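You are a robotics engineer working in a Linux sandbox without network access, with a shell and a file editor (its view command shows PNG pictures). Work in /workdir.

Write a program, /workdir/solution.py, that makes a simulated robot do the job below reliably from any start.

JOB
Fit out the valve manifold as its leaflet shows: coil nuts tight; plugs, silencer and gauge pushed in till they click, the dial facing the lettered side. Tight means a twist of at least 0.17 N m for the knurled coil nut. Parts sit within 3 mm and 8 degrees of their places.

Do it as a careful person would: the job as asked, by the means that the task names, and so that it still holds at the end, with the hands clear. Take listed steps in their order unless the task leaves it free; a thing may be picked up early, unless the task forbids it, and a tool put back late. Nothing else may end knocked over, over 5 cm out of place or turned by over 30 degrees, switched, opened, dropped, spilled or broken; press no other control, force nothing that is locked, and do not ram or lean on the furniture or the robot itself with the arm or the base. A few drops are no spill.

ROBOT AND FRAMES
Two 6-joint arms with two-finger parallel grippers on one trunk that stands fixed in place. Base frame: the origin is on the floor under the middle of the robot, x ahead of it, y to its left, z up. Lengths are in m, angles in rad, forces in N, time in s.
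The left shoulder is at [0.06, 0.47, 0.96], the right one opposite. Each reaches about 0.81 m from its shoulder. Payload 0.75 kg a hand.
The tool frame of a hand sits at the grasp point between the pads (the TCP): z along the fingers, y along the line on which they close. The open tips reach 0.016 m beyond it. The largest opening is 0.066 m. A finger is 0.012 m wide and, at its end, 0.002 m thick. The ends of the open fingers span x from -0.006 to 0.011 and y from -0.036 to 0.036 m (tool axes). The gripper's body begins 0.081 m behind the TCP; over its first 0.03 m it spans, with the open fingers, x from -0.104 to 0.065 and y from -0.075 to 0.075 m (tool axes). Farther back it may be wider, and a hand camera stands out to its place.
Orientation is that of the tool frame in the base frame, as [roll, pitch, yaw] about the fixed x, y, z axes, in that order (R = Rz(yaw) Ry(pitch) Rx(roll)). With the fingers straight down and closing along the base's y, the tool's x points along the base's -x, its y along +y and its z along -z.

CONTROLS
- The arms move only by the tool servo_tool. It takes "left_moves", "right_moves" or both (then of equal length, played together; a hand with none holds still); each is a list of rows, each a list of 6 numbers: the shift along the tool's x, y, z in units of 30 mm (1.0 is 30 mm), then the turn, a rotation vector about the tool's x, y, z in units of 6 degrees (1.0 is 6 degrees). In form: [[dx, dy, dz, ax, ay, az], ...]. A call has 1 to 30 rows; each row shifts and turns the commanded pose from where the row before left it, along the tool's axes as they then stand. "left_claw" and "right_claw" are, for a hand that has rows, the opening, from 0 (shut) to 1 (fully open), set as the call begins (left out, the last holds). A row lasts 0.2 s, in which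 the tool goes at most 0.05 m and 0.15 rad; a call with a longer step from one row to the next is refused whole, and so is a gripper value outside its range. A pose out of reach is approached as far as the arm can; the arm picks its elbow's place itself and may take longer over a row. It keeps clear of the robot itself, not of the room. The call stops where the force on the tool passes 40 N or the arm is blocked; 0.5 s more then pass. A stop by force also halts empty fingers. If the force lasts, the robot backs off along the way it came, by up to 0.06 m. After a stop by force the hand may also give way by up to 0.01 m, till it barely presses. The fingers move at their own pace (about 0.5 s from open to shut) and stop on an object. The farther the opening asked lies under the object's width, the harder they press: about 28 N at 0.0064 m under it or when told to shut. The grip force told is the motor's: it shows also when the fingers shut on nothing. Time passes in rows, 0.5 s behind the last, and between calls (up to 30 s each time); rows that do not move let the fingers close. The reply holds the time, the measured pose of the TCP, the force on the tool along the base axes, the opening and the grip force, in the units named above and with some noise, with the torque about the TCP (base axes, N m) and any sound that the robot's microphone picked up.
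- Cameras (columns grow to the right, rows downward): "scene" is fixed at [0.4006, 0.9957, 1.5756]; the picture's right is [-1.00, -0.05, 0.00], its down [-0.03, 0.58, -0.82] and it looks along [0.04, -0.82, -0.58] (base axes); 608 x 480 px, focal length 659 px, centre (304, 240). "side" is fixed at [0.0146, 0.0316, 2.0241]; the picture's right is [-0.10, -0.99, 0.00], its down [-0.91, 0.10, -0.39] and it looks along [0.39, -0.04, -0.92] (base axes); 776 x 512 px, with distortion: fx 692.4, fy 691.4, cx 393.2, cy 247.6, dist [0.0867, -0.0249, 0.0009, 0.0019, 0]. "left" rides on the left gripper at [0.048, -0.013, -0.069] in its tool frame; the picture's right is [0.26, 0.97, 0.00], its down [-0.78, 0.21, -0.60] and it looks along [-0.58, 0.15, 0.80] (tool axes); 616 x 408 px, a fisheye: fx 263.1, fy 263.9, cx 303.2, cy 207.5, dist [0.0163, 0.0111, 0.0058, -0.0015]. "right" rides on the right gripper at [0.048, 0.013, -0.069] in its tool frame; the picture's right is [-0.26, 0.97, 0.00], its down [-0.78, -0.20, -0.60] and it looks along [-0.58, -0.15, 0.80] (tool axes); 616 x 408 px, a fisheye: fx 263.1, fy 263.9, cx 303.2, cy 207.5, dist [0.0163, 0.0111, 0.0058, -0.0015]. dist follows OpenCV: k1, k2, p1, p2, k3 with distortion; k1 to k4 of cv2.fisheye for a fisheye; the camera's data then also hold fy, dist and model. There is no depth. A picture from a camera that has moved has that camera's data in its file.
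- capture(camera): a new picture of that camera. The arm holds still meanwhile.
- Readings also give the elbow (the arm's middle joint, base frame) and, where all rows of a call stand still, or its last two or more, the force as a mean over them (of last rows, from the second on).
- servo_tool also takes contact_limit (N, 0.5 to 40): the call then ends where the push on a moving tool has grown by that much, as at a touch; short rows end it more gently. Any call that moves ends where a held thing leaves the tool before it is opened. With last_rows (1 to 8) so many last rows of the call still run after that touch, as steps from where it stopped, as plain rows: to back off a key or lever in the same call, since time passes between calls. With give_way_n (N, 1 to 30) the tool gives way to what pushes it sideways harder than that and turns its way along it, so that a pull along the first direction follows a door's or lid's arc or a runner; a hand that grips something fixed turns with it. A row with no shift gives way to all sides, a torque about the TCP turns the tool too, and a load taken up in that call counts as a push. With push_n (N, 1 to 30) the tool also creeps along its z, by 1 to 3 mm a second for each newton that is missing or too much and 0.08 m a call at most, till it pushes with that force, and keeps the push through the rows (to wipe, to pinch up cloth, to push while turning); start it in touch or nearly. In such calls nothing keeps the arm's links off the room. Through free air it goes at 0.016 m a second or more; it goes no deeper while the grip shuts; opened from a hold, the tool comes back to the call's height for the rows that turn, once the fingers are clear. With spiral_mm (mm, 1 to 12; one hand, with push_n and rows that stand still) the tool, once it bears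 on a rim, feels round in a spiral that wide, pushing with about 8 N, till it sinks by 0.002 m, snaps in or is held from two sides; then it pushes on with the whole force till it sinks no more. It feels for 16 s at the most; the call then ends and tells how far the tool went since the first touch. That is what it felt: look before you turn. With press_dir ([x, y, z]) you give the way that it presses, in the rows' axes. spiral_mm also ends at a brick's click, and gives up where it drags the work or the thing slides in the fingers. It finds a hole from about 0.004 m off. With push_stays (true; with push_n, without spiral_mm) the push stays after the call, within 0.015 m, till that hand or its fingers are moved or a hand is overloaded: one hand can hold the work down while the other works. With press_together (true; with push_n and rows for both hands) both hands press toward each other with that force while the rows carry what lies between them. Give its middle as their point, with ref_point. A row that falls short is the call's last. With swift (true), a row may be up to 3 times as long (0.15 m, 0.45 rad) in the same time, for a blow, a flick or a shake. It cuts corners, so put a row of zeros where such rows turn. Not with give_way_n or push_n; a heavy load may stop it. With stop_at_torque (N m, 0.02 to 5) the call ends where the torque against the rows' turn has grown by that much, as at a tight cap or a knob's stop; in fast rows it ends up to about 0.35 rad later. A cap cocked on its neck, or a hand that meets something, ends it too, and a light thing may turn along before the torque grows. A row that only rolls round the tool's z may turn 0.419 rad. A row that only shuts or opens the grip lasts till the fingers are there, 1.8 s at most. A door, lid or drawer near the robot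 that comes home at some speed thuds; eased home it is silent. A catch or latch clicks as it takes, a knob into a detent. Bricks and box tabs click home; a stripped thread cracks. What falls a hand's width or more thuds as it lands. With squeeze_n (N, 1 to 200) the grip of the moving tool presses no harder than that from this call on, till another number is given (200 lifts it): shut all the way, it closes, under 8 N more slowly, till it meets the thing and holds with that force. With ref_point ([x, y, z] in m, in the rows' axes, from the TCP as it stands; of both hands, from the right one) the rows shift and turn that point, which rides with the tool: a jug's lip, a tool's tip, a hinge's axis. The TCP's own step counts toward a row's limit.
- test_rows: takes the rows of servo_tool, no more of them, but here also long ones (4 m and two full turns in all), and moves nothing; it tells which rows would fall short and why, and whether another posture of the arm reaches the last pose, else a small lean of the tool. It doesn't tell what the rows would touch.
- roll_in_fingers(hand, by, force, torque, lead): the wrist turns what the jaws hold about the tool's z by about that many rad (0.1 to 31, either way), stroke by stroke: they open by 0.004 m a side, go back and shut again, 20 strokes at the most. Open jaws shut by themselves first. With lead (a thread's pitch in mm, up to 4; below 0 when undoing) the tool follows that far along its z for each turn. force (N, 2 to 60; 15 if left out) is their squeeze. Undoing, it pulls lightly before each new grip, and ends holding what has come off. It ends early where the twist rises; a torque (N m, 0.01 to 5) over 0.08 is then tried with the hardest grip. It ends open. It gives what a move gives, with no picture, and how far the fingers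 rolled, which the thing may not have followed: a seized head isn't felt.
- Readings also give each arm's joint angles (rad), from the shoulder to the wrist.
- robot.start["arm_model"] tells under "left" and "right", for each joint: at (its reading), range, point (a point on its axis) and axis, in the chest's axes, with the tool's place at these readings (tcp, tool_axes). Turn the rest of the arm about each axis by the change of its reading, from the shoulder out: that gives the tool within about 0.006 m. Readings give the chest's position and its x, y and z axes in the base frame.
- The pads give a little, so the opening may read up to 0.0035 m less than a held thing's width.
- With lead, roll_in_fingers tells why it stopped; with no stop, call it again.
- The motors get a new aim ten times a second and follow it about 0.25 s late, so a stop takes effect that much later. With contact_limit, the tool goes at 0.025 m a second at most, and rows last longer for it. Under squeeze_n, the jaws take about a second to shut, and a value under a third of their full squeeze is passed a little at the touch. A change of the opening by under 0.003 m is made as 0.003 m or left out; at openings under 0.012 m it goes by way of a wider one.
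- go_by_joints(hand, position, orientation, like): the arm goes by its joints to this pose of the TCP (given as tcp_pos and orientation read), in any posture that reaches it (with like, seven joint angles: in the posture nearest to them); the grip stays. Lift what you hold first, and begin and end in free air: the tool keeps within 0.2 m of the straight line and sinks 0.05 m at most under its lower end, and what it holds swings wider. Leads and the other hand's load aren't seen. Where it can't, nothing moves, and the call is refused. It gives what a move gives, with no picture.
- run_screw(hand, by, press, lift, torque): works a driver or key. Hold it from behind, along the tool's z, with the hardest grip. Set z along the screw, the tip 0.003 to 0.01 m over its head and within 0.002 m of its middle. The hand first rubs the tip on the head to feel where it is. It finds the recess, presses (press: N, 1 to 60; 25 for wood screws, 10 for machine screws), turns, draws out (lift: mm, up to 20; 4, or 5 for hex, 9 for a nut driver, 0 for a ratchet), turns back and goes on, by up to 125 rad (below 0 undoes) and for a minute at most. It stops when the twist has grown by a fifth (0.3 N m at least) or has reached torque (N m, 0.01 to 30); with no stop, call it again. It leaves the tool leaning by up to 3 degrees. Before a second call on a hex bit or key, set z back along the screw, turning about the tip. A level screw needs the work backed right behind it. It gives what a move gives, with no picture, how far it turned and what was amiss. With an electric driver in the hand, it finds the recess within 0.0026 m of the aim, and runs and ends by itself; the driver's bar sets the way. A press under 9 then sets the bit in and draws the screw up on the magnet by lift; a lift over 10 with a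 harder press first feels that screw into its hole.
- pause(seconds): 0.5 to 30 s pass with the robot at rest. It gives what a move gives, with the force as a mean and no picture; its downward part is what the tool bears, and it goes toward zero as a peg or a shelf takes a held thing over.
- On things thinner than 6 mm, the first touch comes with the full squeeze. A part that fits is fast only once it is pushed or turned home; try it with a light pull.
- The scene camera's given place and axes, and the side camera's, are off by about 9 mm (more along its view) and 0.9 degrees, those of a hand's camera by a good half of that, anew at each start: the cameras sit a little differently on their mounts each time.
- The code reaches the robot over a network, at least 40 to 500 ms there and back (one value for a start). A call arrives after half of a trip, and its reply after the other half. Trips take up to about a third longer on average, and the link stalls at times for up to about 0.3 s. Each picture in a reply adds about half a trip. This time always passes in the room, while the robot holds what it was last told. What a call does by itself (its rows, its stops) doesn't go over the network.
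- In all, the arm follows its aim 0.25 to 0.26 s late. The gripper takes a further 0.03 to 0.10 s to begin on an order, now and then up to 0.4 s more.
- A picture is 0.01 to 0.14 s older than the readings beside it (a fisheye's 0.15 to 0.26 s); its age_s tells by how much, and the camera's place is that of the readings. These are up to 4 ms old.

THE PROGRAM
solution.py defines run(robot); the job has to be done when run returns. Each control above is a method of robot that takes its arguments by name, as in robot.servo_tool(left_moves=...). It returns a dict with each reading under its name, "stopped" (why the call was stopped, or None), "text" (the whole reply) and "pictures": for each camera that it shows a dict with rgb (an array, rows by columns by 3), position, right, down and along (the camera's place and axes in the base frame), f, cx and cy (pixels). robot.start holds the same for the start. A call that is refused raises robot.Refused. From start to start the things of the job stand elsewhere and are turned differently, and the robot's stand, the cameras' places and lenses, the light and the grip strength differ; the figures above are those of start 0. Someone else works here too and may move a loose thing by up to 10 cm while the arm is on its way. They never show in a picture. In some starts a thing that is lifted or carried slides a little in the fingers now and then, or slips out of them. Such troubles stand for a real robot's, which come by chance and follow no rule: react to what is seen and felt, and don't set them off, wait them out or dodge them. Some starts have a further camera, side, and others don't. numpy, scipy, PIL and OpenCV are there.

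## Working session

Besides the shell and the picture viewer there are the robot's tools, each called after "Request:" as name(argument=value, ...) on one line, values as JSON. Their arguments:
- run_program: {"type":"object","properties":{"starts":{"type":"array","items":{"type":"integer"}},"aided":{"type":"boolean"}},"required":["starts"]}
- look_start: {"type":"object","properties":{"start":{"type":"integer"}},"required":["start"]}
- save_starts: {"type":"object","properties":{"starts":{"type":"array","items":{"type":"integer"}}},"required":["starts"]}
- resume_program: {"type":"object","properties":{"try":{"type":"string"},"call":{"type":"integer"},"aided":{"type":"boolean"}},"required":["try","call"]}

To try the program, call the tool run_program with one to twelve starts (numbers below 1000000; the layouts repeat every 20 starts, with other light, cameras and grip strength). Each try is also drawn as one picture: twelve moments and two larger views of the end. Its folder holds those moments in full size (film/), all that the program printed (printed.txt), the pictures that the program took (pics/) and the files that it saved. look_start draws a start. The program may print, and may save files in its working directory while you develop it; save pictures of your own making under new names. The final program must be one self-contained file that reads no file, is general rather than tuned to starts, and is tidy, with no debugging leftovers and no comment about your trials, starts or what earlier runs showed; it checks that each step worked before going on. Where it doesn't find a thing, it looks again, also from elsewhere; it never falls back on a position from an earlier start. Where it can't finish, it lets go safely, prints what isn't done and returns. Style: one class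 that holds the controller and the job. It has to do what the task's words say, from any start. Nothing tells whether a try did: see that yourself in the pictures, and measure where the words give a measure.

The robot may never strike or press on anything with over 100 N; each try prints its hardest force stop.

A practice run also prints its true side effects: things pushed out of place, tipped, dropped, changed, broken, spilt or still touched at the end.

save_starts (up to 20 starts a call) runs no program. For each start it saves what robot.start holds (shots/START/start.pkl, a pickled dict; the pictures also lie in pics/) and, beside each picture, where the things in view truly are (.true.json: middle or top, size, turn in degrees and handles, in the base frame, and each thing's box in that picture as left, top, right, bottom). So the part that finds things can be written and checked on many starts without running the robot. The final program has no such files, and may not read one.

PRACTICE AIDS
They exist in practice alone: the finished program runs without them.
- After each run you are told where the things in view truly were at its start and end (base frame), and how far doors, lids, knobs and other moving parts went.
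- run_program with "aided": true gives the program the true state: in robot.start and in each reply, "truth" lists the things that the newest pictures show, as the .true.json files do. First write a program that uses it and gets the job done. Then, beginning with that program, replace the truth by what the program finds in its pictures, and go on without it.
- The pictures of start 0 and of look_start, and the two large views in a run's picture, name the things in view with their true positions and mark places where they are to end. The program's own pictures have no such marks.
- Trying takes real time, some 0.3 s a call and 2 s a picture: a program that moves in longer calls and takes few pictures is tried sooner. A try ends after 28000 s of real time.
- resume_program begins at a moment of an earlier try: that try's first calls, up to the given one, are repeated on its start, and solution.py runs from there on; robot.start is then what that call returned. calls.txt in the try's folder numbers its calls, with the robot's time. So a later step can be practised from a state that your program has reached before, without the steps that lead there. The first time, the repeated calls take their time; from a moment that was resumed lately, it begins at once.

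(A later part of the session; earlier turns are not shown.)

```bash
cd /workdir/dev; cat det.py kin.py ctl.py
```

```text
# ---------------------------------------------------------------- finding things in a whole picture

def blue_spots(view):
    """The middles of the blue patches in a picture, largest first."""
    red, green, blue = cv2.split(cv2.GaussianBlur(view.rgb, (0, 0), 1.0))
    mask = (blue - red > 0.33 * blue + 6) & (blue > 1.05 * green)
    _, _, stats, _ = cv2.connectedComponentsWithStats(mask.astype(np.uint8))
    stats = sorted((s for s in stats[1:] if s[4] >= 8), key=lambda s: -s[4])[:14]
    return np.array([s[:2] + (s[2:4] - 1) / 2 for s in stats]).reshape(-1, 2)


def find_manifold(view, camera, shape, covers=()):
    """The manifold's pose in the camera's frame, from its row of blue rings; None if it isn't there."""
    spots = blue_spots(view)
    if len(spots) < 3:
        return None
    rings = np.array([(x, y, PORT_TOP) for x, y, _ in PORTS.values()]) * MM
    sights = rays(view, spots) @ camera[:3, :3].T
    below = np.flatnonzero(sights[:, 2] < -0.15)
    guesses = []
    for i, j in permutations(below, 2):
        first, last = sights[i] / -sights[i, 2], sights[j] / -sights[j, 2]
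        for a, b in ((0, 3), (0, 2), (1, 3)):
            height = (rings[a, 1] - rings[b, 1]) / np.linalg.norm(first - last)
            pose = upright((0, 0, 0), np.arctan2(*(first - last)[1::-1]) - np.pi / 2)
            pose[:3, 3] = camera[:3, 3] + height * first - apply(pose, rings[a])
            pose = inverse(camera) @ pose
            expected = project(view, apply(pose, rings))
            misses = np.linalg.norm(expected[:, None] - spots, axis=2).min(1) / np.linalg.norm(spots[i] - spots[j])
            if np.sum(misses < 0.06) >= 3 and 0.04 < height < 1.6:
                guesses.append((np.minimum(misses, 0.06).sum(), pose))
    best = None
    for _, pose in sorted(guesses, key=lambda guess: guess[0])[:4]:
        pivot = frame(rings.mean(0))
        leans = [pose @ pivot @ frame(axes=turn([0, a * DEG, 0])) @ inverse(pivot) for a in (-6, -3, 0, 3, 6)]
        fit = locate(view, shape, pose, spread(15, 5), covers, radius=6, variants=leans)
        fit = refine(view, shape, fit.pose, pose, spread(15, 5), covers)
        if best is None or fit.support > best.support:
            best = fit
        if best.support > 0.75:
            break
    return best if best is not None and best.support > 0.55 else None


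def tint_mask(view, tint):
    """How much each pixel looks like the tint, from 0 to 1."""
    if tint not in view.masks:
        red, green, blue = cv2.split(cv2.GaussianBlur(view.rgb, (0, 0), 1.0) + 4)
        if tint == RED:
            share = (1 - np.maximum(green, blue) / red - 0.25) / 0.2
        elif tint == BRASS:
            share = np.minimum((1 - blue / green - 0.1) / 0.15, (red / green - 0.88) / 0.1)
            share = np.minimum(share, (green / red - 0.5) / 0.1)
        else:
            share = (0.7 - (view.grey + 4) / np.percentile(view.grey + 4, 70)) / 0.2
        view.masks[tint] = np.clip(share, 0, 1).astype(np.float32)
    return view.masks[tint]


def likely_sights(view, kind, level):
    """The directions, likeliest first, of patches with the part's colour and the size it has at that level."""
    pixels = np.stack(np.meshgrid(np.arange(0, view.size[0], 2), np.arange(0, view.size[1], 2)), -1)
    sights = rays(view, pixels) @ view.pose[:3, :3].T
    reach = (view.pose[2, 3] - level) / np.maximum(-sights[..., 2], 1e-3)
    radius = view.focal[0] * kind.radius / np.maximum(reach, 0.03)
    mask = tint_mask(view, kind.tint)
    if kind.tint == DARK:  # a dial or a label counts with what surrounds it
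        _, labels, stats, _ = cv2.connectedComponentsWithStats((mask == 0).astype(np.uint8), connectivity=4)
        mask = np.maximum(mask, (labels > 0) & (stats[labels, 4] < 5 * radius.max() ** 2))

    def ring(share):
        spots = [(pixels + share * radius[..., None] * [np.cos(a), np.sin(a)]).astype(np.float32)
                 for a in np.arange(12) * np.pi / 6]
        return np.mean([cv2.remap(mask, spot, None, cv2.INTER_LINEAR) for spot in spots], 0)

    scores = cv2.GaussianBlur((ring(0.5) + 2 * ring(0.85)) / 3 - 0.7 * ring(1.7), (0, 0), 1.5)
    scores[(reach > 0.5) | ~in_picture(view, pixels, 12)] = 0
    rows, columns = np.nonzero((scores >= cv2.dilate(scores, np.ones((9, 9), np.uint8))) & (scores > 0.15))
    return sights[rows, columns][np.argsort(-scores[rows, columns])]


def likeness(view, shape, pose, covers):
    """How much of a shape (pose in the camera's frame) has its own colours in the picture."""
    solids, eye = moved([part for part in shape if part.tint < ANY], pose), np.zeros(3)
    corners = project(view, np.vstack([part.edges[:, :3] for part in solids]))
    pixels = np.stack(np.meshgrid(*np.linspace(corners.min(0), corners.max(0), 18).T), -1).reshape(-1, 2)
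    sights = rays(view, pixels)
    depths = np.array([entry(part, eye, sights) for part in solids])
    own = np.flatnonzero(np.isfinite(depths.min(0)) & in_picture(view, pixels))
    own = own[~hidden(covers, eye, sights[own] * depths.min(0)[own, None], 1.0 * MM)]
    columns, rows = np.rint(pixels[own]).astype(int).T
    tints, grey = np.array([part.tint for part in solids])[depths.argmin(0)[own]], view.grey[rows, columns] + 4
    shares = np.zeros(len(own))
    for tint in set(tints) - {LIGHT}:
        shares[tints == tint] = tint_mask(view, tint)[rows, columns][tints == tint]
    if np.any(tints == DARK):  # dials and labels are light by comparison with their housings
        lightness = grey / np.median(grey[tints == DARK])
        shares = np.where(tints == LIGHT, np.clip(lightness - 2, 0, 1), shares)
    return float(np.mean(shares)) if len(own) else 0.0


def fit_part(view, shape, guesses, shift, angle, covers, radius=12):
    """Fit a part near the best of some guesses. These, and the doubts (mm, degrees), are in the room's axes."""
    variants = [inverse(view.pose) @ guess for guess in guesses]
    found = [match + (pose,) for pose in variants for match in slide(view, shape, pose, radius, covers, 2)]
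    fits = []
    for _, pose, variant in sorted(found, key=lambda match: -match[0])[:3 + len(guesses) // 8]:
        axes = np.kron(np.eye(2), (view.pose @ variant)[:3, :3])
        fit = refine(view, shape, pose, variant, axes.T @ spread(shift, angle) @ axes, covers)
        fit.like = likeness(view, shape, fit.pose, covers)
        fit.merit = fit.support * fit.like * fit.count ** 0.25
        fit.support *= min(fit.like / 0.6, 1)
        fits.append(fit)
    best = max(fits, key=lambda fit: fit.merit, default=None)
    if best is None or best.count < 20:
        return Record(pose=guesses[0], support=0.0, count=0)
    best.pose = view.pose @ best.pose
    return best


def face_brightness(view, pose, points, normal, covers, least_slant):
    """The picture's brightness at points (mm) on a part's face; None unless that is in plain sight."""
    pose = inverse(view.pose) @ pose
    points = apply(pose, points * MM)
    middle, pixels = points.reshape(-1, 3).mean(0), project(view, points)
    if (np.linalg.norm(middle) > 0.2 or -unit(middle) @ pose[:3, :3] @ normal < np.sin(least_slant)
            or not in_picture(view, pixels).all() or hidden(covers, np.zeros(3), points.reshape(-1, 3)).mean() > 0.1):
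        return None
    return map_coordinates(view.grey + 4, [pixels[..., 1], pixels[..., 0]], order=1)


def label_inverted(view, pose, covers):
    """Whether a coil's label sits low and has the gap in its writing on the wrong side."""
    y, z = np.meshgrid(np.arange(-8, 8.1, 0.5), np.arange(9, 25, 0.5))
    shades = face_brightness(view, pose, np.stack([np.full_like(y, -15.8), y, z], -1), [-1, 0, 0], covers, 10 * DEG)
    if shades is None:
        return False
    writing = (z > 13) & (z < 20)
    gap = shades[writing & (np.abs(y + 2.2) < 0.6)].mean() - shades[writing & (np.abs(y - 2.2) < 0.6)].mean()
    return gap + shades[z > 21.5].mean() - shades[z < 12].mean() < -0.2 * np.ptp(shades)


def nut_inverted(view, pose, covers):
    """Whether a nut shows its collar where its smooth top should be, or the reverse."""
    angle, radius = np.meshgrid(YAWS, np.arange(5.8, 10.4, 0.3))
    ring = np.stack([radius * np.cos(angle), radius * np.sin(angle), np.full_like(angle, 13.3)], -1)
    for facing, smooth in ((pose, True), (pose @ NUT.upended, False)):
        shades = face_brightness(view, facing, ring, UP, covers, 35 * DEG)
        if shades is not None:
            trend = np.polynomial.polynomial.polyfit(radius[:, 0], shades, 1)
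            roughness = np.std(shades - trend[0] - trend[1] * radius, 0) / shades.mean(0)
            return (np.median(roughness) < 0.025) != smooth
    return False


def right_way_up(view, kind, pose, covers):
    """The pose, turned over if the part's markings show that it lies the other way up."""
    inverted = label_inverted(view, pose, covers) if kind is COIL else kind is NUT and nut_inverted(view, pose, covers)
    return pose @ kind.upended if inverted else pose


# ---------------------------------------------------------------- the arms

JOINTS = [0, 1, 3, 4, 5, 6]  # the third listed joint never turns
DOWN = np.diag([-1.0, 1.0, -1.0])
TIP = 16.6 * MM  # from the TCP to the fingertips
STRAIGHT_ELBOW, STRAIGHT_WRIST = 0.21, 0.12  # the least bends with which the arm stays under control
SOFTNESS = np.array([6.4, 3, 2.4, 13, 13, 60]) / 1000  # of each joint, in rad per N m
OPEN = 66 * MM
CLEAR = 0.14  # a height over the mat at which the TCP passes over everything
SLIDING_FORCE, LIFT = 8.0, 3.5  # N for each hand: to slide the bare manifold, and to lighten it meanwhile
STROKE = 2.9  # how far the last joint turns to either side
TIGHT = 0.21  # N m: the twist asked for, and what the joint's friction may add to its reading
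WORK_AREA = (0.2, 0.42)  # how far from the manifold, in x and y, its parts are looked for


def forward(arm, joints):
    """The tool's pose at these joint angles, and its motion for each joint."""
    pose, points, axes = np.eye(4), [], []
    for point, axis, angle in zip(arm.points, arm.axes, joints - arm.zero):
        points.append(apply(pose, point))
        axes.append(pose[:3, :3] @ axis)
        rotation = turn(axis * angle)
        pose = pose @ frame(point - rotation @ point, rotation)
    pose = pose @ arm.tool
    return pose, np.hstack([np.cross(axes, pose[:3, 3] - points), axes]).T


def solve(arm, goal, joints):
    """Joint angles near the given ones that reach the goal; None if there are none."""
    joints = np.array(joints, float)
    for _ in range(40):
        pose, rates = forward(arm, joints)
        miss = np.r_[goal[:3, 3] - pose[:3, 3], turn_of(goal[:3, :3] @ pose[:3, :3].T)]
        if np.abs(miss).max() < 1e-6:
            return joints
        step = np.linalg.solve(rates.T @ rates + 1e-6 * np.eye(6), rates.T @ miss)
        joints += step / max(1, np.abs(step[:5]).max() / 0.4)
        joints[2] = max(joints[2], STRAIGHT_ELBOW)
    return None


def bearing(arm, point):
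    """The direction from the shoulder to a point, seen from above."""
    return np.arctan2(point[1] - arm.points[0, 1], point[0] - arm.points[0, 0])


def play(arm, joints):
    """How far the command runs ahead of each joint when that turns backward and forward."""
    reach = np.linalg.norm((forward(arm, joints)[0][:3, 3] - arm.points[0])[:2])
    return MM * np.array([[-2.5, -63 * reach, -6, -4.5, -6, -4.5], [2.5, 15 * reach, 9, 2.5, 1, 4.5]])


def rows_for(arm, aims):
    """The rows that take the arm's command through these joint angles, each with the angles it leads to."""
    commanded, rows = forward(arm, arm.aim)[0], []
    for aim in aims:
        aim = np.r_[aim[:2], max(aim[2], STRAIGHT_ELBOW), aim[3:]]
        step = step_of(inverse(commanded) @ forward(arm, aim)[0])
        count = int(max(np.linalg.norm(step[:3]) / 0.045, np.linalg.norm(step[3:]) / 0.14)) + 1
        for share in np.arange(1, count + 1) / count:
            part = inverse(nudge(step * (share - 1 / count))) @ nudge(step * share)
            rows.append(((step_of(part) / np.repeat([30 * MM, 6 * DEG], 3)).tolist(), aim))
        commanded = commanded @ nudge(step)
    return rows


def hand_axes(yaw, lean=0.0):
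    """Fingers down with the camera looking along yaw, then leant so that they point that way."""
    return turn([0, 0, yaw]) @ turn([0, -lean, 0]) @ DOWN


class Trouble(Exception):
    """A step did not go as it should."""


class ManifoldFitter:
    """Drives the two arms by what their cameras see, and fits out the manifold."""

    def __init__(self, robot):
        self.robot = robot
        self.arms = [self.make_arm(name, index) for index, name in enumerate(("left", "right"))]
        self.body = manifold_shape()
        self.seats, self.fitted = leaflet(), []
        self.loose, self.holder_spots, self.taken = [], [], Counter()
        self.shaken = False
        self.home = self.lost_at = None
        # What is estimated: six joint offsets for each arm, then the manifold's x, y, z and yaw.
        self.state = np.zeros(16)
        self.doubt = np.diag(np.r_[np.tile([0.015, 0.015, 0.02, 0.05, 0.05, 0.07], 2), 0.1, 0.1, 0.1, 0.5] ** 2)

    # ------------------------------------------------------------ readings

    def make_arm(self, name, index):
        start = self.robot.start
        model, chest = start["arm_model"][name], frame(start["chest position"], np.array(start["chest axes"]).T)
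        arm = Record(
            name=name, offsets=slice(6 * index, 6 * index + 6), zero=np.array(model["at"])[JOINTS],
            limits=np.array(model["range"])[JOINTS].T, points=apply(chest, model["point"])[JOINTS],
            axes=unit(np.array(model["axis"])[JOINTS] @ chest[:3, :3].T),
            tool=chest @ frame(model["tcp"], Rotation.from_matrix(np.array(model["tool_axes"]).T).as_matrix()),
            straining=False, held=None)
        self.read(arm, start)
        arm.aim = arm.joints
        arm.parked = forward(arm, arm.joints)[0]
        # The tool's pose in the frame of its camera.
        arm.mount = inverse(make_view(start["pictures"][name]).pose) @ arm.parked
        arm.mount_doubt = spread((4, 4, 6), 0.4)
        return arm

    def read(self, arm, reply):
        axes = Rotation.from_euler("xyz", reply[arm.name + "_orientation"]).as_matrix()
        joints = np.array(reply[arm.name + "_joint angles"])[JOINTS]
        exact = solve(arm, frame(reply[arm.name + "_tcp_pos"], axes), joints)
        arm.joints = joints if exact is None else exact
        arm.opening = reply[arm.name + "_gripper_width"]
        arm.force = np.array(reply[arm.name + "_wrist_force"])
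        arm.torque = np.array(reply[arm.name + "_wrist_torque"])

    def pose(self, arm):
        """Where the tool truly is, as far as the joint offsets are known."""
        return forward(arm, arm.joints + self.state[arm.offsets])[0]

    def manifold(self):
        return upright(self.state[12:15], self.state[15])

    # ------------------------------------------------------------ motion

    def order(self, control, **arguments):
        """Make one call, and keep track of where each arm's command now lies."""
        reply = getattr(self.robot, control)(**arguments)
        for arm in self.arms:
            self.read(arm, reply)
            if reply["stopped"] and arm.name + "_moves" in arguments:
                arm.aim = arm.joints
            elif not arm.straining:
                arm.aim = arm.joints + np.clip(arm.aim - arm.joints, *play(arm, arm.joints))
        self.note_call(control, arguments, reply)
        for arm in self.arms:
            if arm.held is not None and "snap" in str(reply.get("heard")):
                arm.held.clicked = True
            if arm.held is not None and reply[arm.name + "_gripper_force"] < 8:  # the grip is slack: see how it ends
                self.read(arm, self.robot.pause(seconds=1.5))
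            if arm.held is not None and arm.opening < 6 * MM:
                name, self.lost_at, arm.held = arm.held.kind.name, self.pose(arm)[:3, 3], None
                raise Trouble("the %s slipped out of the fingers" % name)
        return reply

    def joints_for(self, arm, goal, margin=0.06):
        """The joint readings that put the tool at the goal; None if it is out of easy reach."""
        swing = bearing(arm, goal[:3, 3]) - bearing(arm, arm.tool[:3, 3])
        seed = np.array([arm.zero[0] + arm.axes[0, 2] * swing, 0.6, 1.1, 0, 1.3, 0])
        seed[5] = turn_of(forward(arm, seed)[0][:3, :3].T @ goal[:3, :3])[2]
        joints = solve(arm, goal, seed)
        if joints is None:
            return None
        joints -= self.state[arm.offsets]
        joints[5] = wrap(joints[5])
        inside = np.all((joints > arm.limits[0] + margin) & (joints < arm.limits[1] - margin))
        return joints if inside and min(joints[2] - STRAIGHT_ELBOW, joints[4] - STRAIGHT_WRIST) > margin else None

    def reach(self, arm, goal):
        joints = self.joints_for(arm, goal, margin=0.02)
        if joints is None:
            raise Trouble("a place is out of the %s arm's reach" % arm.name)
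        return joints

    def path(self, arm, goals, stride):
        """Joint readings along straight lines through the goals."""
        offsets, path = self.state[arm.offsets], [arm.joints]
        for goal in goals:
            first, last = path[-1], self.reach(arm, goal)
            origin = forward(arm, first + offsets)[0][:3, 3]
            count = int(max(np.linalg.norm(goal[:3, 3] - origin) / stride, np.abs(last - first).max() / 0.12)) + 1
            for share in np.arange(1, count + 1) / count:
                seed = first + share * (last - first) + offsets
                between = frame(origin + share * (goal[:3, 3] - origin), forward(arm, seed)[0][:3, :3])
                joints = solve(arm, between, seed)
                path.append((seed if joints is None else joints) - offsets)
        return path[1:]

    def drive(self, *plans, rest=0, **options):
        """Lead the commands of one or both arms through lists of joint angles. Returns the last reply."""
        tracks = [(arm, rows_for(arm, aims)) for arm, aims in plans]
        length = max(len(rows) for _, rows in tracks) + rest
        for first in range(0, length, 30):
            for arm, rows in tracks:
                some = (rows + [([0.0] * 6, rows[-1][1])] * length)[first:min(first + 30, length)]
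                options[arm.name + "_moves"], arm.aim = [row for row, _ in some], some[-1][1]
            reply = self.order("servo_tool", **options)
            if reply["stopped"]:
                break
        return reply

    def move(self, arm, *goals, stride=0.025, free=False, **options):
        """Go through the goals, with each joint's command led by its play. Returns the last reply.
        In free air, the joints that have come a long way one way end at that edge of their play."""
        joints, slack, run, aims = arm.joints, arm.aim - arm.joints, np.zeros(6), []
        for following in self.path(arm, goals, stride):
            low, high = play(arm, following)
            change = np.where(np.abs(following - joints) > 1e-3, following - joints, 0)
            slack = np.where(change > 0, high, np.where(change < 0, low, np.clip(slack, low, high)))
            joints, run = joints + change, np.where(change * run < 0, change, run + change)
            aims.append(following + slack)
        reply = self.drive((arm, aims), **options)
        if free and not reply["stopped"]:
            arm.aim = np.where(np.abs(run) > 0.01, arm.joints + slack, arm.aim)
        return reply

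    def go(self, arm, *goals, **options):
        """A move through free air."""
        reply = self.move(arm, *goals, free=True, **options)
        if reply["stopped"]:
            raise Trouble("the %s arm was stopped: %s" % (arm.name, reply["stopped"]))

    def relax(self, arm, **options):
        """Put each joint's command in the middle of its play, so that the hand presses on nothing."""
        self.drive((arm, [arm.joints + play(arm, arm.joints).mean(0)]), rest=1, **options)

    def grip(self, arm, opening, rows=2, **options):
        claw = float(np.clip(opening / OPEN, 0, 1))
        options.update({arm.name + "_moves": [[0.0] * 6] * rows, arm.name + "_claw": claw})
        return self.order("servo_tool", **options)

    def travel(self, arm, goal, opening=None):
        """Rise above everything on the mat, cross over and come down to the goal."""
        level, here = self.state[14] + CLEAR, self.pose(arm)
        corners = [raised(pose, level - pose[2, 3]) for pose in (here, goal) if pose[2, 3] < level]
        claw = {} if opening is None else {arm.name + "_claw": float(min(opening / OPEN, 1))}
        self.go(arm, *corners, goal, rest=1, **claw)

    # ------------------------------------------------------------ seeing

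    def look(self, arm):
        """A picture from the hand, with the camera's true pose and what the hand hides."""
        view = make_view(self.robot.capture(camera=arm.name)["pictures"][arm.name])
        self.place_view(arm, view)
        self.note_view(arm, view)
        return view

    def place_view(self, arm, view):
        view.pose = self.pose(arm) @ inverse(arm.mount)
        view.covers = moved(finger_shape(arm.opening), arm.mount)

    def learn_mount(self, arm, view):
        """Find where the camera sits on the hand, from the outline of the fingers."""
        variants = [frame((0, 0, depth * MM)) @ arm.mount for depth in range(-16, 17, 4)]
        fit = locate(view, finger_shape(arm.opening), arm.mount, arm.mount_doubt, radius=30, variants=variants, tries=3)
        self.note("mount", fit.support, step_of(inverse(arm.mount) @ fit.pose) * 1000)
        if fit.support > 0.6:
            arm.mount, arm.mount_doubt = fit.pose, fit.covariance + spread(0.3, 0.02)
            self.place_view(arm, view)
        return fit.support > 0.6

    def solids(self, without=None):
        """The parts on the mat and on the manifold, and their holder, in the room's frame."""
        placed = [(part.kind, part.pose) for part in self.loose if part is not without]
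        placed += [(seat.kind, self.manifold() @ seat.pose) for seat in self.fitted]
        solids = [solid for kind, pose in placed for solid in moved(kind.shape, pose)]
        if self.holder_spots:
            low, high = np.min(self.holder_spots, 0) - HOLDER_RIM, np.max(self.holder_spots, 0) + HOLDER_RIM
            low[2], high[2] = low[2] - PLUG.waits, low[2] - 3 * MM
            solids.append(box(*np.c_[low, high] / MM, UNSEEN, spacing=10))
        return solids

    def covers(self, arm, view, without=None):
        """Everything that may hide a part from the camera, in the camera's frame."""
        return view.covers + moved(self.solids(without) + moved(self.body, self.manifold()), inverse(view.pose))

    def see_manifold(self, arm, view):
        """The manifold's pose as this picture shows it, or None. It also improves the estimates."""
        covers = view.covers + moved(self.solids(), inverse(view.pose))
        if arm.held is not None:
            covers += moved(arm.held.kind.shape, arm.mount @ arm.held.pose)
        guess = inverse(view.pose) @ self.manifold()
        fit = locate(view, self.body, guess, spread(8, 2), covers, radius=16)
        fit = refine(view, self.body, fit.pose, guess, spread(8, 2), covers, reaches=(3, 2))
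        if fit.support < 0.65:
            found = find_manifold(view, view.pose, self.body, view.covers)
            if found is not None:
                found = refine(view, self.body, found.pose, found.pose, spread(8, 2), covers)
                fit = max(fit, found, key=lambda f: f.support)
        self.note_fit("manifold", view, self.body, fit.pose, covers, fit)
        if fit.support < 0.55 or fit.count < 100:
            return None
        self.absorb(arm, arm.mount, fit)
        self.place_view(arm, view)
        return view.pose @ fit.pose

    def absorb(self, arm, mount, fit):
        """A Kalman step on the joint offsets and the manifold's place, from one sight of it."""
        sight, prior = inverse(mount) @ fit.pose, self.state.copy()

        def miss(state):
            tool = forward(arm, arm.joints + state[arm.offsets])[0]
            return step_of(inverse(upright(state[12:15], state[15])) @ tool @ sight)

        lever = np.stack([step_of(inverse(sight) @ nudge(1e-6 * e) @ sight) for e in np.eye(6)], 1) / 1e-6
        noise = 4 * fit.covariance + lever @ spread(1.0, 0.25) @ lever.T
        loose = np.diag(np.r_[np.zeros(12), 0.05, 0.05, 0, 0.3] ** 2)
        for doubt in (self.doubt, self.doubt + loose):
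            state = prior
            for _ in range(3):
                rates = np.stack([miss(state + 1e-6 * e) - miss(state) for e in np.eye(16)], 1) / 1e-6
                surprise = rates @ (state - prior) - miss(state)
                weight = np.linalg.inv(rates @ doubt @ rates.T + noise)
                gain = doubt @ rates.T @ weight
                state = prior + gain @ surprise
            self.note("absorb", surprise @ weight @ surprise, state[arm.offsets] * 1000, state[12:] * 1000)
            if surprise @ weight @ surprise < 25:
                self.state, self.doubt = state, doubt - gain @ rates @ doubt
                return
```

```bash
cd /workdir/dev; cat job1.py; sed -n 1,270p job2.py
```

```text
    # ------------------------------------------------------------ finding the manifold

    def viewpoints(self, arm, centre):
        """Tool poses from which the hand's camera has a place on the mat in view."""
        toward, side = bearing(arm, centre), np.sign(arm.points[0, 1])
        for back, across, height, yaw, lean in ((0.09, 0, 0.19, 0, 18), (0.15, 0.06, 0.15, -35, 5),
                                                (0.06, -0.05, 0.17, 30, 25), (0.07, 0, 0.15, 0, 25)):
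            for more in np.arange(0, 0.3, 0.02):
                pose = frame(centre + turn([0, 0, toward]) @ [-back - more, across * side, height],
                             hand_axes(toward + side * yaw * DEG, lean * DEG + more))
                if self.joints_for(arm, pose, margin=0.2) is not None:
                    yield pose
                    break

    def survey(self, arm):
        """Look at the manifold from several sides, to learn the errors of the arm and its camera."""
        sights = 0
        self.park(arm)
        for pose in self.viewpoints(arm, self.state[12:15].copy()):
            self.travel(arm, pose)
            view = self.look(arm)
            self.learn_mount(arm, view)
            sights += self.see_manifold(arm, view) is not None
        self.park(arm)
        if sights < 2:
            raise Trouble("the %s hand's camera doesn't find the manifold" % arm.name)

    def sight_manifold(self, arm):
        """The manifold as the hand sees it from here, or else from higher up."""
        seen = self.see_manifold(arm, self.look(arm))
        for pose in self.viewpoints(arm, self.state[12:15].copy()) if seen is None else ():
            self.travel(arm, pose)
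            if self.see_manifold(arm, self.look(arm)) is not None:
                return None
        if seen is None:
            raise Trouble("the manifold is not to be seen")
        return seen

    def park(self, arm):
        goal = frame([0.36, np.sign(arm.points[0, 1]) * 0.42, self.state[14] + 0.25], DOWN)
        if np.linalg.norm((goal - self.pose(arm))[:3, 3]) > 30 * MM:
            self.travel(arm, goal)

    # ------------------------------------------------------------ sliding the manifold

    def expect_manifold(self, pose):
        """The manifold has been moved, to about this pose."""
        self.state[[12, 13, 15]] = pose[0, 3], pose[1, 3], heading(pose)
        self.doubt += np.diag(np.r_[np.zeros(12), 0.02, 0.02, 0.0005, 0.1] ** 2)

    def haul(self, start, end):
        """Take the manifold from one pose to another, leading the soft joints by the pull that it takes."""
        holds = [inverse(start) @ self.pose(arm) for arm in self.arms]
        way, swing = (end - start)[:2, 3], wrap(heading(end) - heading(start))
        force = SLIDING_FORCE + 0.3 * len(self.fitted)
        pulls = [np.r_[force * unit(way), LIFT] for _ in self.arms]
        count = int(np.linalg.norm(way) / 0.02) + 1
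        for share in np.r_[0, 1:count + 1, count] / count:
            place = upright(start[:3, 3] + np.r_[share * way, 0], heading(start) + share * swing)
            plans, rates = [], []
            for arm, hold, pull in zip(self.arms, holds, pulls):
                joints = self.reach(arm, place @ hold)
                motion, (low, high) = forward(arm, joints)[1], play(arm, joints)
                lead = np.where(np.linalg.solve(motion, np.r_[way, 0, 0, 0, 0]) > 0, high, low)
                aim = joints + lead + SOFTNESS * (pull @ motion[:3])
                plans.append((arm, np.linspace(arm.aim, aim, 7)[1:]))
                rates.append(motion[:3])
                arm.straining = True
            if self.drive(*plans)["stopped"]:
                break
            for arm, hold, pull, rate in zip(self.arms, holds, pulls, rates):
                if share == 0:
                    hold[:3, 3] = (inverse(start) @ self.pose(arm))[:3, 3]
                miss = (place @ hold - self.pose(arm))[:3, 3]
                pull[:2] += 0.6 * np.linalg.solve((rate * SOFTNESS @ rate.T)[:2, :2] + 0.5 * MM * np.eye(2), miss[:2])
                pull[:2] /= max(1, np.linalg.norm(pull[:2]) / (1.6 * force))
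                pull[2] = np.clip(LIFT + 0.5 * miss[2] / MM, 0, 2 * LIFT)
                self.note('   miss', miss * 1000, 'pull', pull)
        for arm in self.arms:
            arm.straining = False
        self.drive(*[(arm, np.linspace(arm.aim, arm.joints + play(arm, arm.joints).mean(0), 4)[1:])
                     for arm in self.arms])
        shift = np.mean([self.pose(arm) - start @ hold for arm, hold in zip(self.arms, holds)], 0)[:3, 3]
        self.expect_manifold(frame(shift) @ start)

    def hover(self, arm, hold):
        """Bring the hand before a place on the manifold. Returns the manifold as the hand sees it."""
        for _ in range(4):
            goal = self.manifold() @ hold @ frame((0, 0, -40 * MM))
            if np.linalg.norm((goal - self.pose(arm))[:3, 3]) > 15 * MM:
                self.travel(arm, goal)
            seen = self.sight_manifold(arm)
            if seen is not None and np.linalg.norm((seen @ hold - self.pose(arm))[:3, 3]) < 60 * MM:
                return seen
        raise Trouble("the %s hand can't get to the manifold" % arm.name)

    def lies_at(self, goal, within):
        miss = step_of(inverse(goal) @ self.manifold())
        self.note('slide miss', miss * 1000)
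        return np.abs(miss[:2]).max() < within and abs(miss[5]) < 5 * DEG

    def slide_manifold(self, *goals, pushing=False):
        """Slide the manifold through these poses with both hands: by the fitting at either end,
        or pushing with the fingers astride its two near corners."""
        if pushing:
            opening, within = 24 * MM, 15 * MM
            holds = [frame(np.array([-52, side * 91, 38]) * MM, hand_axes(-side * np.pi / 4, 20 * DEG))
                     for side in (1, -1)]
        else:
            opening, within = 34 * MM, 8 * MM
            holds = [frame(np.array([x, y + side * 3, 60]) * MM, hand_axes(-side * np.pi / 2, 35 * DEG))
                     for (x, y, _), side in ((PORTS["P"], 1), (PORTS["R"], -1))]
        for arm in self.arms:
            self.park(arm)
        goals = list(goals)
        for _ in range(5):
            sights = []
            for arm, hold in zip(self.arms, holds):
                self.grip(arm, opening)
                sights.append(self.hover(arm, hold))
                if self.lies_at(goals[-1], within):
                    return
            for arm, hold, seen in zip(self.arms, holds, sights):
                self.go(arm, seen @ hold @ frame((0, 0, -15 * MM)), seen @ hold, stride=0.008)
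                if not pushing:
                    self.grip(arm, 0)
            while pushing or all(12 * MM < arm.opening < 23 * MM for arm in self.arms):
                self.haul(self.manifold(), goals[0])
                if len(goals) == 1 or np.linalg.norm((goals[0] - self.manifold())[:2, 3]) > 15 * MM:
                    break
                goals.pop(0)
            for arm in self.arms:
                self.grip(arm, 36 * MM)
                self.go(arm, self.pose(arm) @ frame((0, 0, -40 * MM)))
        raise Trouble("the manifold doesn't slide to its place")

    # ------------------------------------------------------------ finding the parts

    def missing(self, kind):
        """How many parts of this kind are neither fitted nor known to lie somewhere."""
        return kind.count - sum(thing.kind is kind for thing in self.fitted + self.loose)

    def surface(self, point):
        """The height of what a part would lie on there."""
        x, y, _ = np.abs(apply(inverse(self.manifold()), point)) / MM
        if x < 48 and y < 88:
            return self.state[14] + BLOCK_TOP * MM
        on_holder = self.holder_spots and np.all((point > np.min(self.holder_spots, 0) - HOLDER_RIM)[:2]
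                                                 & (point < np.max(self.holder_spots, 0) + HOLDER_RIM)[:2])
        return self.state[14] + (PLUG.waits if on_holder else 0)

    def spots(self, view, kind, covers, fallen):
        """Where parts of this kind may be, by colour and size: the points on which they would rest."""
        eye, spots = view.pose[:3, 3], []
        middle = kind.radius if fallen else max(kind.height - kind.radius, kind.height / 2)
        for sight in likely_sights(view, kind, self.state[14] + middle + PLUG.waits):
            for level in self.state[14] + np.array([BLOCK_TOP * MM, PLUG.waits, 0] if fallen else [kind.waits]):
                point = eye + sight * (level + middle - eye[2]) / sight[2]
                if self.surface(point) > level - 5 * MM:
                    break
            in_sight = not hidden(covers, np.zeros(3), apply(inverse(view.pose), [point]), 1.0 * MM)[0]
            if in_sight and np.all(np.abs(point - self.home[:3, 3])[:2] < WORK_AREA):
                spots.append(point - middle * UP)
        return spots

    def note_part(self, view, covers, kind, fit):
        """Keep a fit that is good and isn't of a known part. Returns whether it was kept."""
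        self.note('spot', kind.name, fit.pose[:3, 3] * 1000, tilt(fit.pose) / DEG, fit.support, getattr(fit, 'like', 0), fit.count)
        new = all(np.linalg.norm((fit.pose - part.pose)[:3, 3]) > 12 * MM for part in self.loose)
        if fit.support > 0.7 and new and self.missing(kind) > 0:
            self.loose.append(Record(kind=kind, pose=right_way_up(view, kind, fit.pose, covers), seat=None,
                                     disturbed=self.taken[kind.name] > 0))
            return True
        return False

    def spot_standing(self, arm, view, kind):
        """Note the parts of this kind that a picture shows standing as the kit has them."""
        for spot in self.spots(view, kind, self.covers(arm, view), fallen=False)[:6]:
            if self.missing(kind) > 0:
                guesses = [upright(spot, yaw) for yaw in YAWS[:1 if kind.round else None]]
                covers = self.covers(arm, view)
                fit = fit_part(view, kind.shape, guesses, (15, 15, 2), (1, 1, 15), covers)
                if self.note_part(view, covers, kind, fit) and kind.tube and not self.taken[kind.name]:
                    self.holder_spots.append(fit.pose[:3, 3])

    def spot_fallen(self, arm, kind, spot):
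        """Look closely at a spot for a part of this kind, in any of the ways that it can lie."""
        obstacles = self.solids() + moved(self.body, self.manifold())
        tools = [frame(spot + (60 * MM + kind.height) * UP + turn([0, 0, yaw]) @ [-0.08 * np.tan(lean), 0, 0],
                       hand_axes(yaw, lean)) for yaw in YAWS[::2] for lean in np.array([0, 20, 35]) * DEG]
        cost, tool = min(((self.ease(arm, tool, OPEN, obstacles), tool) for tool in tools), key=lambda pair: pair[0])
        if np.isfinite(cost):
            self.travel(arm, tool, OPEN)
            view = self.look(arm)
            covers = self.covers(arm, view)
            nearby = [other for other in self.spots(view, kind, covers, fallen=True)
                      if np.linalg.norm(other - spot) < 45 * MM]
            for foot in nearby[:2]:
                guesses = [resting(kind, rest, foot, yaw) for rest in kind.rests
                           for yaw in YAWS[:1 if kind.round and abs(rest[2, 2]) > 0.9 else None]]
                fit = fit_part(view, kind.whole, guesses, (15, 15, 5), (6, 6, 15), covers, radius=20)
                self.note_fit(kind.name, view, kind.whole, inverse(view.pose) @ fit.pose, covers, fit)
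                if self.note_part(view, covers, kind, fit):
                    return

    def find_part(self, arm, kind):
        """The nearest loose part of this kind. While some are missing, the hand looks over the mat."""
        side, examined = np.sign(arm.points[0, 1]), []
        places = [self.home[:3, 3] + (x, side * y, 0) for x, y in ((0, 0.22), (-0.1, 0.28), (0.08, 0.2), (0, 0.08))]
        places.insert(1, self.state[12:15].copy())
        if self.lost_at is not None:
            places.insert(0, np.r_[self.lost_at[:2], self.state[14]])
        lookouts = [pose for poses in zip(*[self.viewpoints(arm, place) for place in places]) for pose in poses]
        for index, pose in enumerate(lookouts[:14]):
            if self.missing(kind) > 0:
                self.travel(arm, pose, OPEN)
                view = self.look(arm)
                for other in (PLUG, SILENCER, GAUGE) if kind.tube else (COIL, NUT):
                    if other.tube or not self.taken[other.name]:
                        self.spot_standing(arm, view, other)
                if index or self.taken[kind.name]:
                    for spot in self.spots(view, kind, self.covers(arm, view), fallen=True)[:3]:
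                        if self.missing(kind) > 0 and sum(np.linalg.norm(spot - s) < 15 * MM for s in examined) < 2:
                            examined.append(spot)
                            self.spot_fallen(arm, kind, spot)
        self.lost_at = None
        parts = [part for part in self.loose if part.kind is kind]
        if not parts:
            raise Trouble("no %s is to be seen" % kind.name)
        return min(parts, key=lambda part: np.linalg.norm(part.pose[:2, 3] - self.state[12:14]))

    def sight_part(self, arm, part):
        """Look at a loose part from close by. Returns whether it is still there."""
        view, kind = self.look(arm), part.kind
        covers = self.covers(arm, view, part)
        standing = abs(part.pose[2, 2]) > np.cos(4 * DEG)
        shape = kind.shape if standing else kind.whole
        fit = fit_part(view, shape, [part.pose], (6, 6, 3), (0.7, 0.7, 6) if standing else (3, 3, 6), covers, radius=24)
        self.note_fit(kind.name, view, shape, inverse(view.pose) @ fit.pose, covers, fit)
        if fit.support > 0.55:
            pose = untwisted(fit.pose, part.pose) if kind.round else fit.pose
            part.pose = right_way_up(view, kind, pose, covers)
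            if part.pose is not pose:
                raise Trouble("the %s lies the other way up" % kind.name)
        return fit.support > 0.55

    def sight_held(self, arm, view):
        """Find how the part sits in the fingers. It may have slid along them, or turned between them."""
        kind, held = arm.held.kind, arm.held
        from_tool = Record(**{**vars(view), "pose": inverse(arm.mount)})
        guesses = [frame((0, 0, depth * MM)) @ held.pose for depth in (0, 5)]
        fit = fit_part(from_tool, kind.whole, guesses, (3, 0.4, 3), (0.5, 4, 0.5), view.covers, radius=16)
        self.note_fit('held ' + kind.name, view, kind.whole, arm.mount @ fit.pose, view.covers, fit)
        self.note('   held change', step_of(inverse(held.pose) @ fit.pose) / np.repeat([MM, DEG], 3))
        if fit.support > 0.5:
            held.pose = fit.pose

    def sight_seat(self, arm, seat):
        """The pose of the part in a seat, relative to the seat; None if it shows none from any side."""
        kind = seat.kind
        for pose in [None] + list(self.viewpoints(arm, self.state[12:15].copy()))[::-1][:2]:
            if pose is not None:
                self.travel(arm, pose, OPEN)
            view = self.look(arm)
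            seen = self.see_manifold(arm, view)
            place = (self.manifold() if seen is None else seen) @ seat.pose
            covers = self.covers(arm, view)
            guesses = [raised(place, share * kind.meets) @ upright((0, 0, 0), yaw) for share in (0, 0.3, 0.8)
                       for yaw in YAWS[:1 if kind.round else None:2]]
            fit = fit_part(view, kind.shape, guesses, (0.5, 0.5, 5), (1.5, 1.5, 12), covers)
            if fit.support < 0.55 and kind.round:
                guesses = [raised(place, kind.meets) @ frame(axes=turn(turn([0, 0, yaw]) @ [lean * DEG, 0, 0]))
                           for yaw in YAWS[::3] for lean in (12, 25)]
                fit = fit_part(view, kind.shape, guesses, (2, 2, 4), (8, 8, 1), covers)
            self.note_fit('seated ' + kind.name, view, kind.shape, inverse(view.pose) @ fit.pose, covers, fit)
            self.note('SEATED', seat.name, step_of(inverse(place) @ fit.pose) / np.repeat([MM, DEG], 3))
            if fit.support > 0.55 and np.linalg.norm((fit.pose - place)[:2, 3]) < 4 * MM:
                return inverse(place) @ fit.pose
        return None

    # ------------------------------------------------------------ taking and carrying a part

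    def ease(self, arm, tool, opening, obstacles):
        """What it costs to have the hand there: infinite if it can't get there or touches something."""
        joints = self.joints_for(arm, tool, margin=0.12)
        if joints is None or self.joints_for(arm, raised(tool, self.state[14] + CLEAR - tool[2, 3]), 0.03) is None:
            return np.inf
        hand = moved(hand_shape(opening), tool)
        gap = min(clearance(hand, obstacles, 8 * MM), lowest(hand[-2:], np.eye(4)) - self.state[14])
        cost = abs(joints[5]) + 2 * abs(joints[3]) + 15 * (np.pi - tilt(tool)) + (8 * MM - gap) / MM
        return cost if gap > 1.5 * MM else np.inf

    def grasps(self, part):
        """The ways to take a part as it lies: its pose, the tool's pose on it, the width, and a rank."""
        kind, standing = part.kind, tilt(part.pose) < 30 * DEG
        floor = lowest(kind.shape, part.pose)
        poses = [part.pose]
        if kind.round and abs(part.pose[2, 2]) > 0.7:
            poses = [part.pose @ upright((0, 0, 0), yaw) for yaw in YAWS]
        elif kind.round:
            level = np.arctan2(part.pose[2, 1], part.pose[2, 0])
            poses = [part.pose @ upright((0, 0, 0), level + yaw) for yaw in (0, np.pi)]
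        for pose in poses:
            for rank, (yaw, offset, width) in enumerate(kind.grips):
                for lean in np.arange(-180, 180, 10) * DEG:
                    tool = pose @ frame((offset, 0, kind.waist), hand_axes(yaw, lean)) @ frame((0, 0, 5 * MM - TIP))
                    if tilt(tool) > 135 * DEG and abs(tool[2, 1]) < 0.4:
                        corner = apply(tool, np.array([[-6, 0, 16.6], [11, 0, 16.6]]) * MM)[:, 2].min()
                        tool = raised(tool, max(floor + (3 if standing else 1) * MM - corner, 0))
                        yield Record(pose=pose, grasp=inverse(pose) @ tool, width=width, rank=rank)

    def plan_move(self, arm, part, places, spare, most_lean=52 * DEG):
        """The best way to take the part, with so much spare room between the fingers, and to set it at one of
        the places (pose, cost); None if there is none."""
        obstacles, best, known = self.solids(part) + moved(self.body, self.manifold()), None, {}

        def ease(tool, opening):
            key = np.rint(1e4 * tool).astype(int).tobytes()
            if key not in known:
                known[key] = self.ease(arm, tool, opening, obstacles)
            return known[key]

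        for way in sorted(self.grasps(part), key=lambda way: -tilt(way.pose @ way.grasp)):
            least = way.rank + 15 * (np.pi - tilt(way.pose @ way.grasp))
            ends = [(cost + 15 * (np.pi - tilt(place @ way.grasp)), cost, place) for place, cost in places
                    if np.pi - tilt(place @ way.grasp) < most_lean]
            if not ends or best is not None and least + min(end[0] for end in ends) >= best.cost - 0.5:
                continue
            start = way.rank + ease(way.pose @ way.grasp, way.width + spare)
            for least, cost, place in sorted(ends, key=lambda end: end[0]):
                if start + least < (np.inf if best is None else best.cost - 0.5):
                    cost += start + ease(place @ way.grasp, way.width + 8 * MM)
                    if cost < (np.inf if best is None else best.cost):
                        best = Record(cost=cost, end=place, opening=way.width + spare, **vars(way))
        return best

    def take(self, arm, part, plan):
        """Close the fingers on the part, looking at it twice on the way down."""
        kind, part.pose = part.kind, plan.pose
        tool = part.pose @ plan.grasp
        above = -lowest(kind.shape, frame(axes=DOWN) @ part.pose) - tool[2, 3] + TIP + 8 * MM
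        self.travel(arm, raised(tool, above + 10 * MM), plan.opening)
        there = self.sight_part(arm, part)
        if there:
            tool = part.pose @ plan.grasp
            self.go(arm, raised(tool, above), raised(tool, 1.5 * MM), stride=0.005, rest=1)
            there = self.sight_part(arm, part)
            miss = step_of(inverse(part.pose @ plan.grasp) @ self.pose(arm))
            self.note('   pick miss', miss / np.repeat([MM, DEG], 3))
            if there and np.abs(miss[:3]).max() > 6 * MM:
                raise Trouble("the fingers didn't get round the %s" % kind.name)
        self.loose = [other for other in self.loose if other is not part]
        self.taken[kind.name] += 1
        if there:
            self.grip(arm, 0, rows=4)
        if not there or abs(arm.opening + 1 * MM - plan.width) > 4 * MM:
            self.lost_at = part.pose[:3, 3]
            raise Trouble("the %s isn't where it was" % kind.name)
        pose = inverse(self.pose(arm)) @ part.pose
        pose[1, 3] = inverse(plan.grasp)[1, 3]
        arm.held = Record(kind=kind, pose=pose, width=plan.width, engaged=part.seat is not None,
                          clicked=part.seat is not None and part.seat.clicked)

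    def rise(self, arm, height=45 * MM):
        self.go(arm, raised(self.pose(arm), 15 * MM), raised(self.pose(arm), height), stride=0.012)

    def held_from(self, arm, place):
        """How far the held part's foot is from a place."""
        return (self.pose(arm) @ arm.held.pose - place)[:3, 3]

    def hold_at(self, arm, place, height, free=False):
        """Bring the held part to a height over a place; the soft arm presses it against whatever it meets.
        Returns the height that it gets to."""
        if arm.held.kind.round:
            place = untwisted(place, self.pose(arm) @ arm.held.pose)
        self.move(arm, raised(place, height) @ inverse(arm.held.pose), stride=0.004, rest=1, free=free)
        self.note('   at', self.held_from(arm, place) / MM)
        return self.held_from(arm, place)[2]

    def holds_fast(self, arm, place):
        """Whether the held part stays under a light pull."""
        height = self.held_from(arm, place)[2]
        return self.hold_at(arm, place, height + 10 * MM) < height + 3.5 * MM

    def release(self, arm):
        """Open the fingers and lift the hand clear."""
        arm.held = None
        self.grip(arm, arm.opening + 16 * MM)
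        self.rise(arm)

    def free_places(self, arm, kind):
        """Poses on the mat beside the manifold, each with a cost: the handier for fitting, the lower."""
        side, places = np.sign(arm.points[0, 1]), []
        spots = apply(self.manifold(), [(x, side * y, 0) for y in (0.17, 0.2) for x in (0.01, 0.04)])
        spot = max(spots, key=lambda spot: min([np.linalg.norm((part.pose[:3, 3] - spot)[:2])
                                                for part in self.loose] + [0.07]))
        for rest in kind.rests:
            for yaw in YAWS[::2]:
                pose = resting(kind, rest, spot, yaw)
                lying = abs(pose[2, 2]) < 0.7
                turned = np.arctan2(-pose[1, 2], -pose[0, 2]) - bearing(arm, spot) if lying else yaw
                for spin in YAWS[::6] if kind.round and lying else (0,):
                    places.append((pose @ upright((0, 0, 0), spin), 60 * tilt(pose) + 10 * abs(wrap(turned))))
        return places
```

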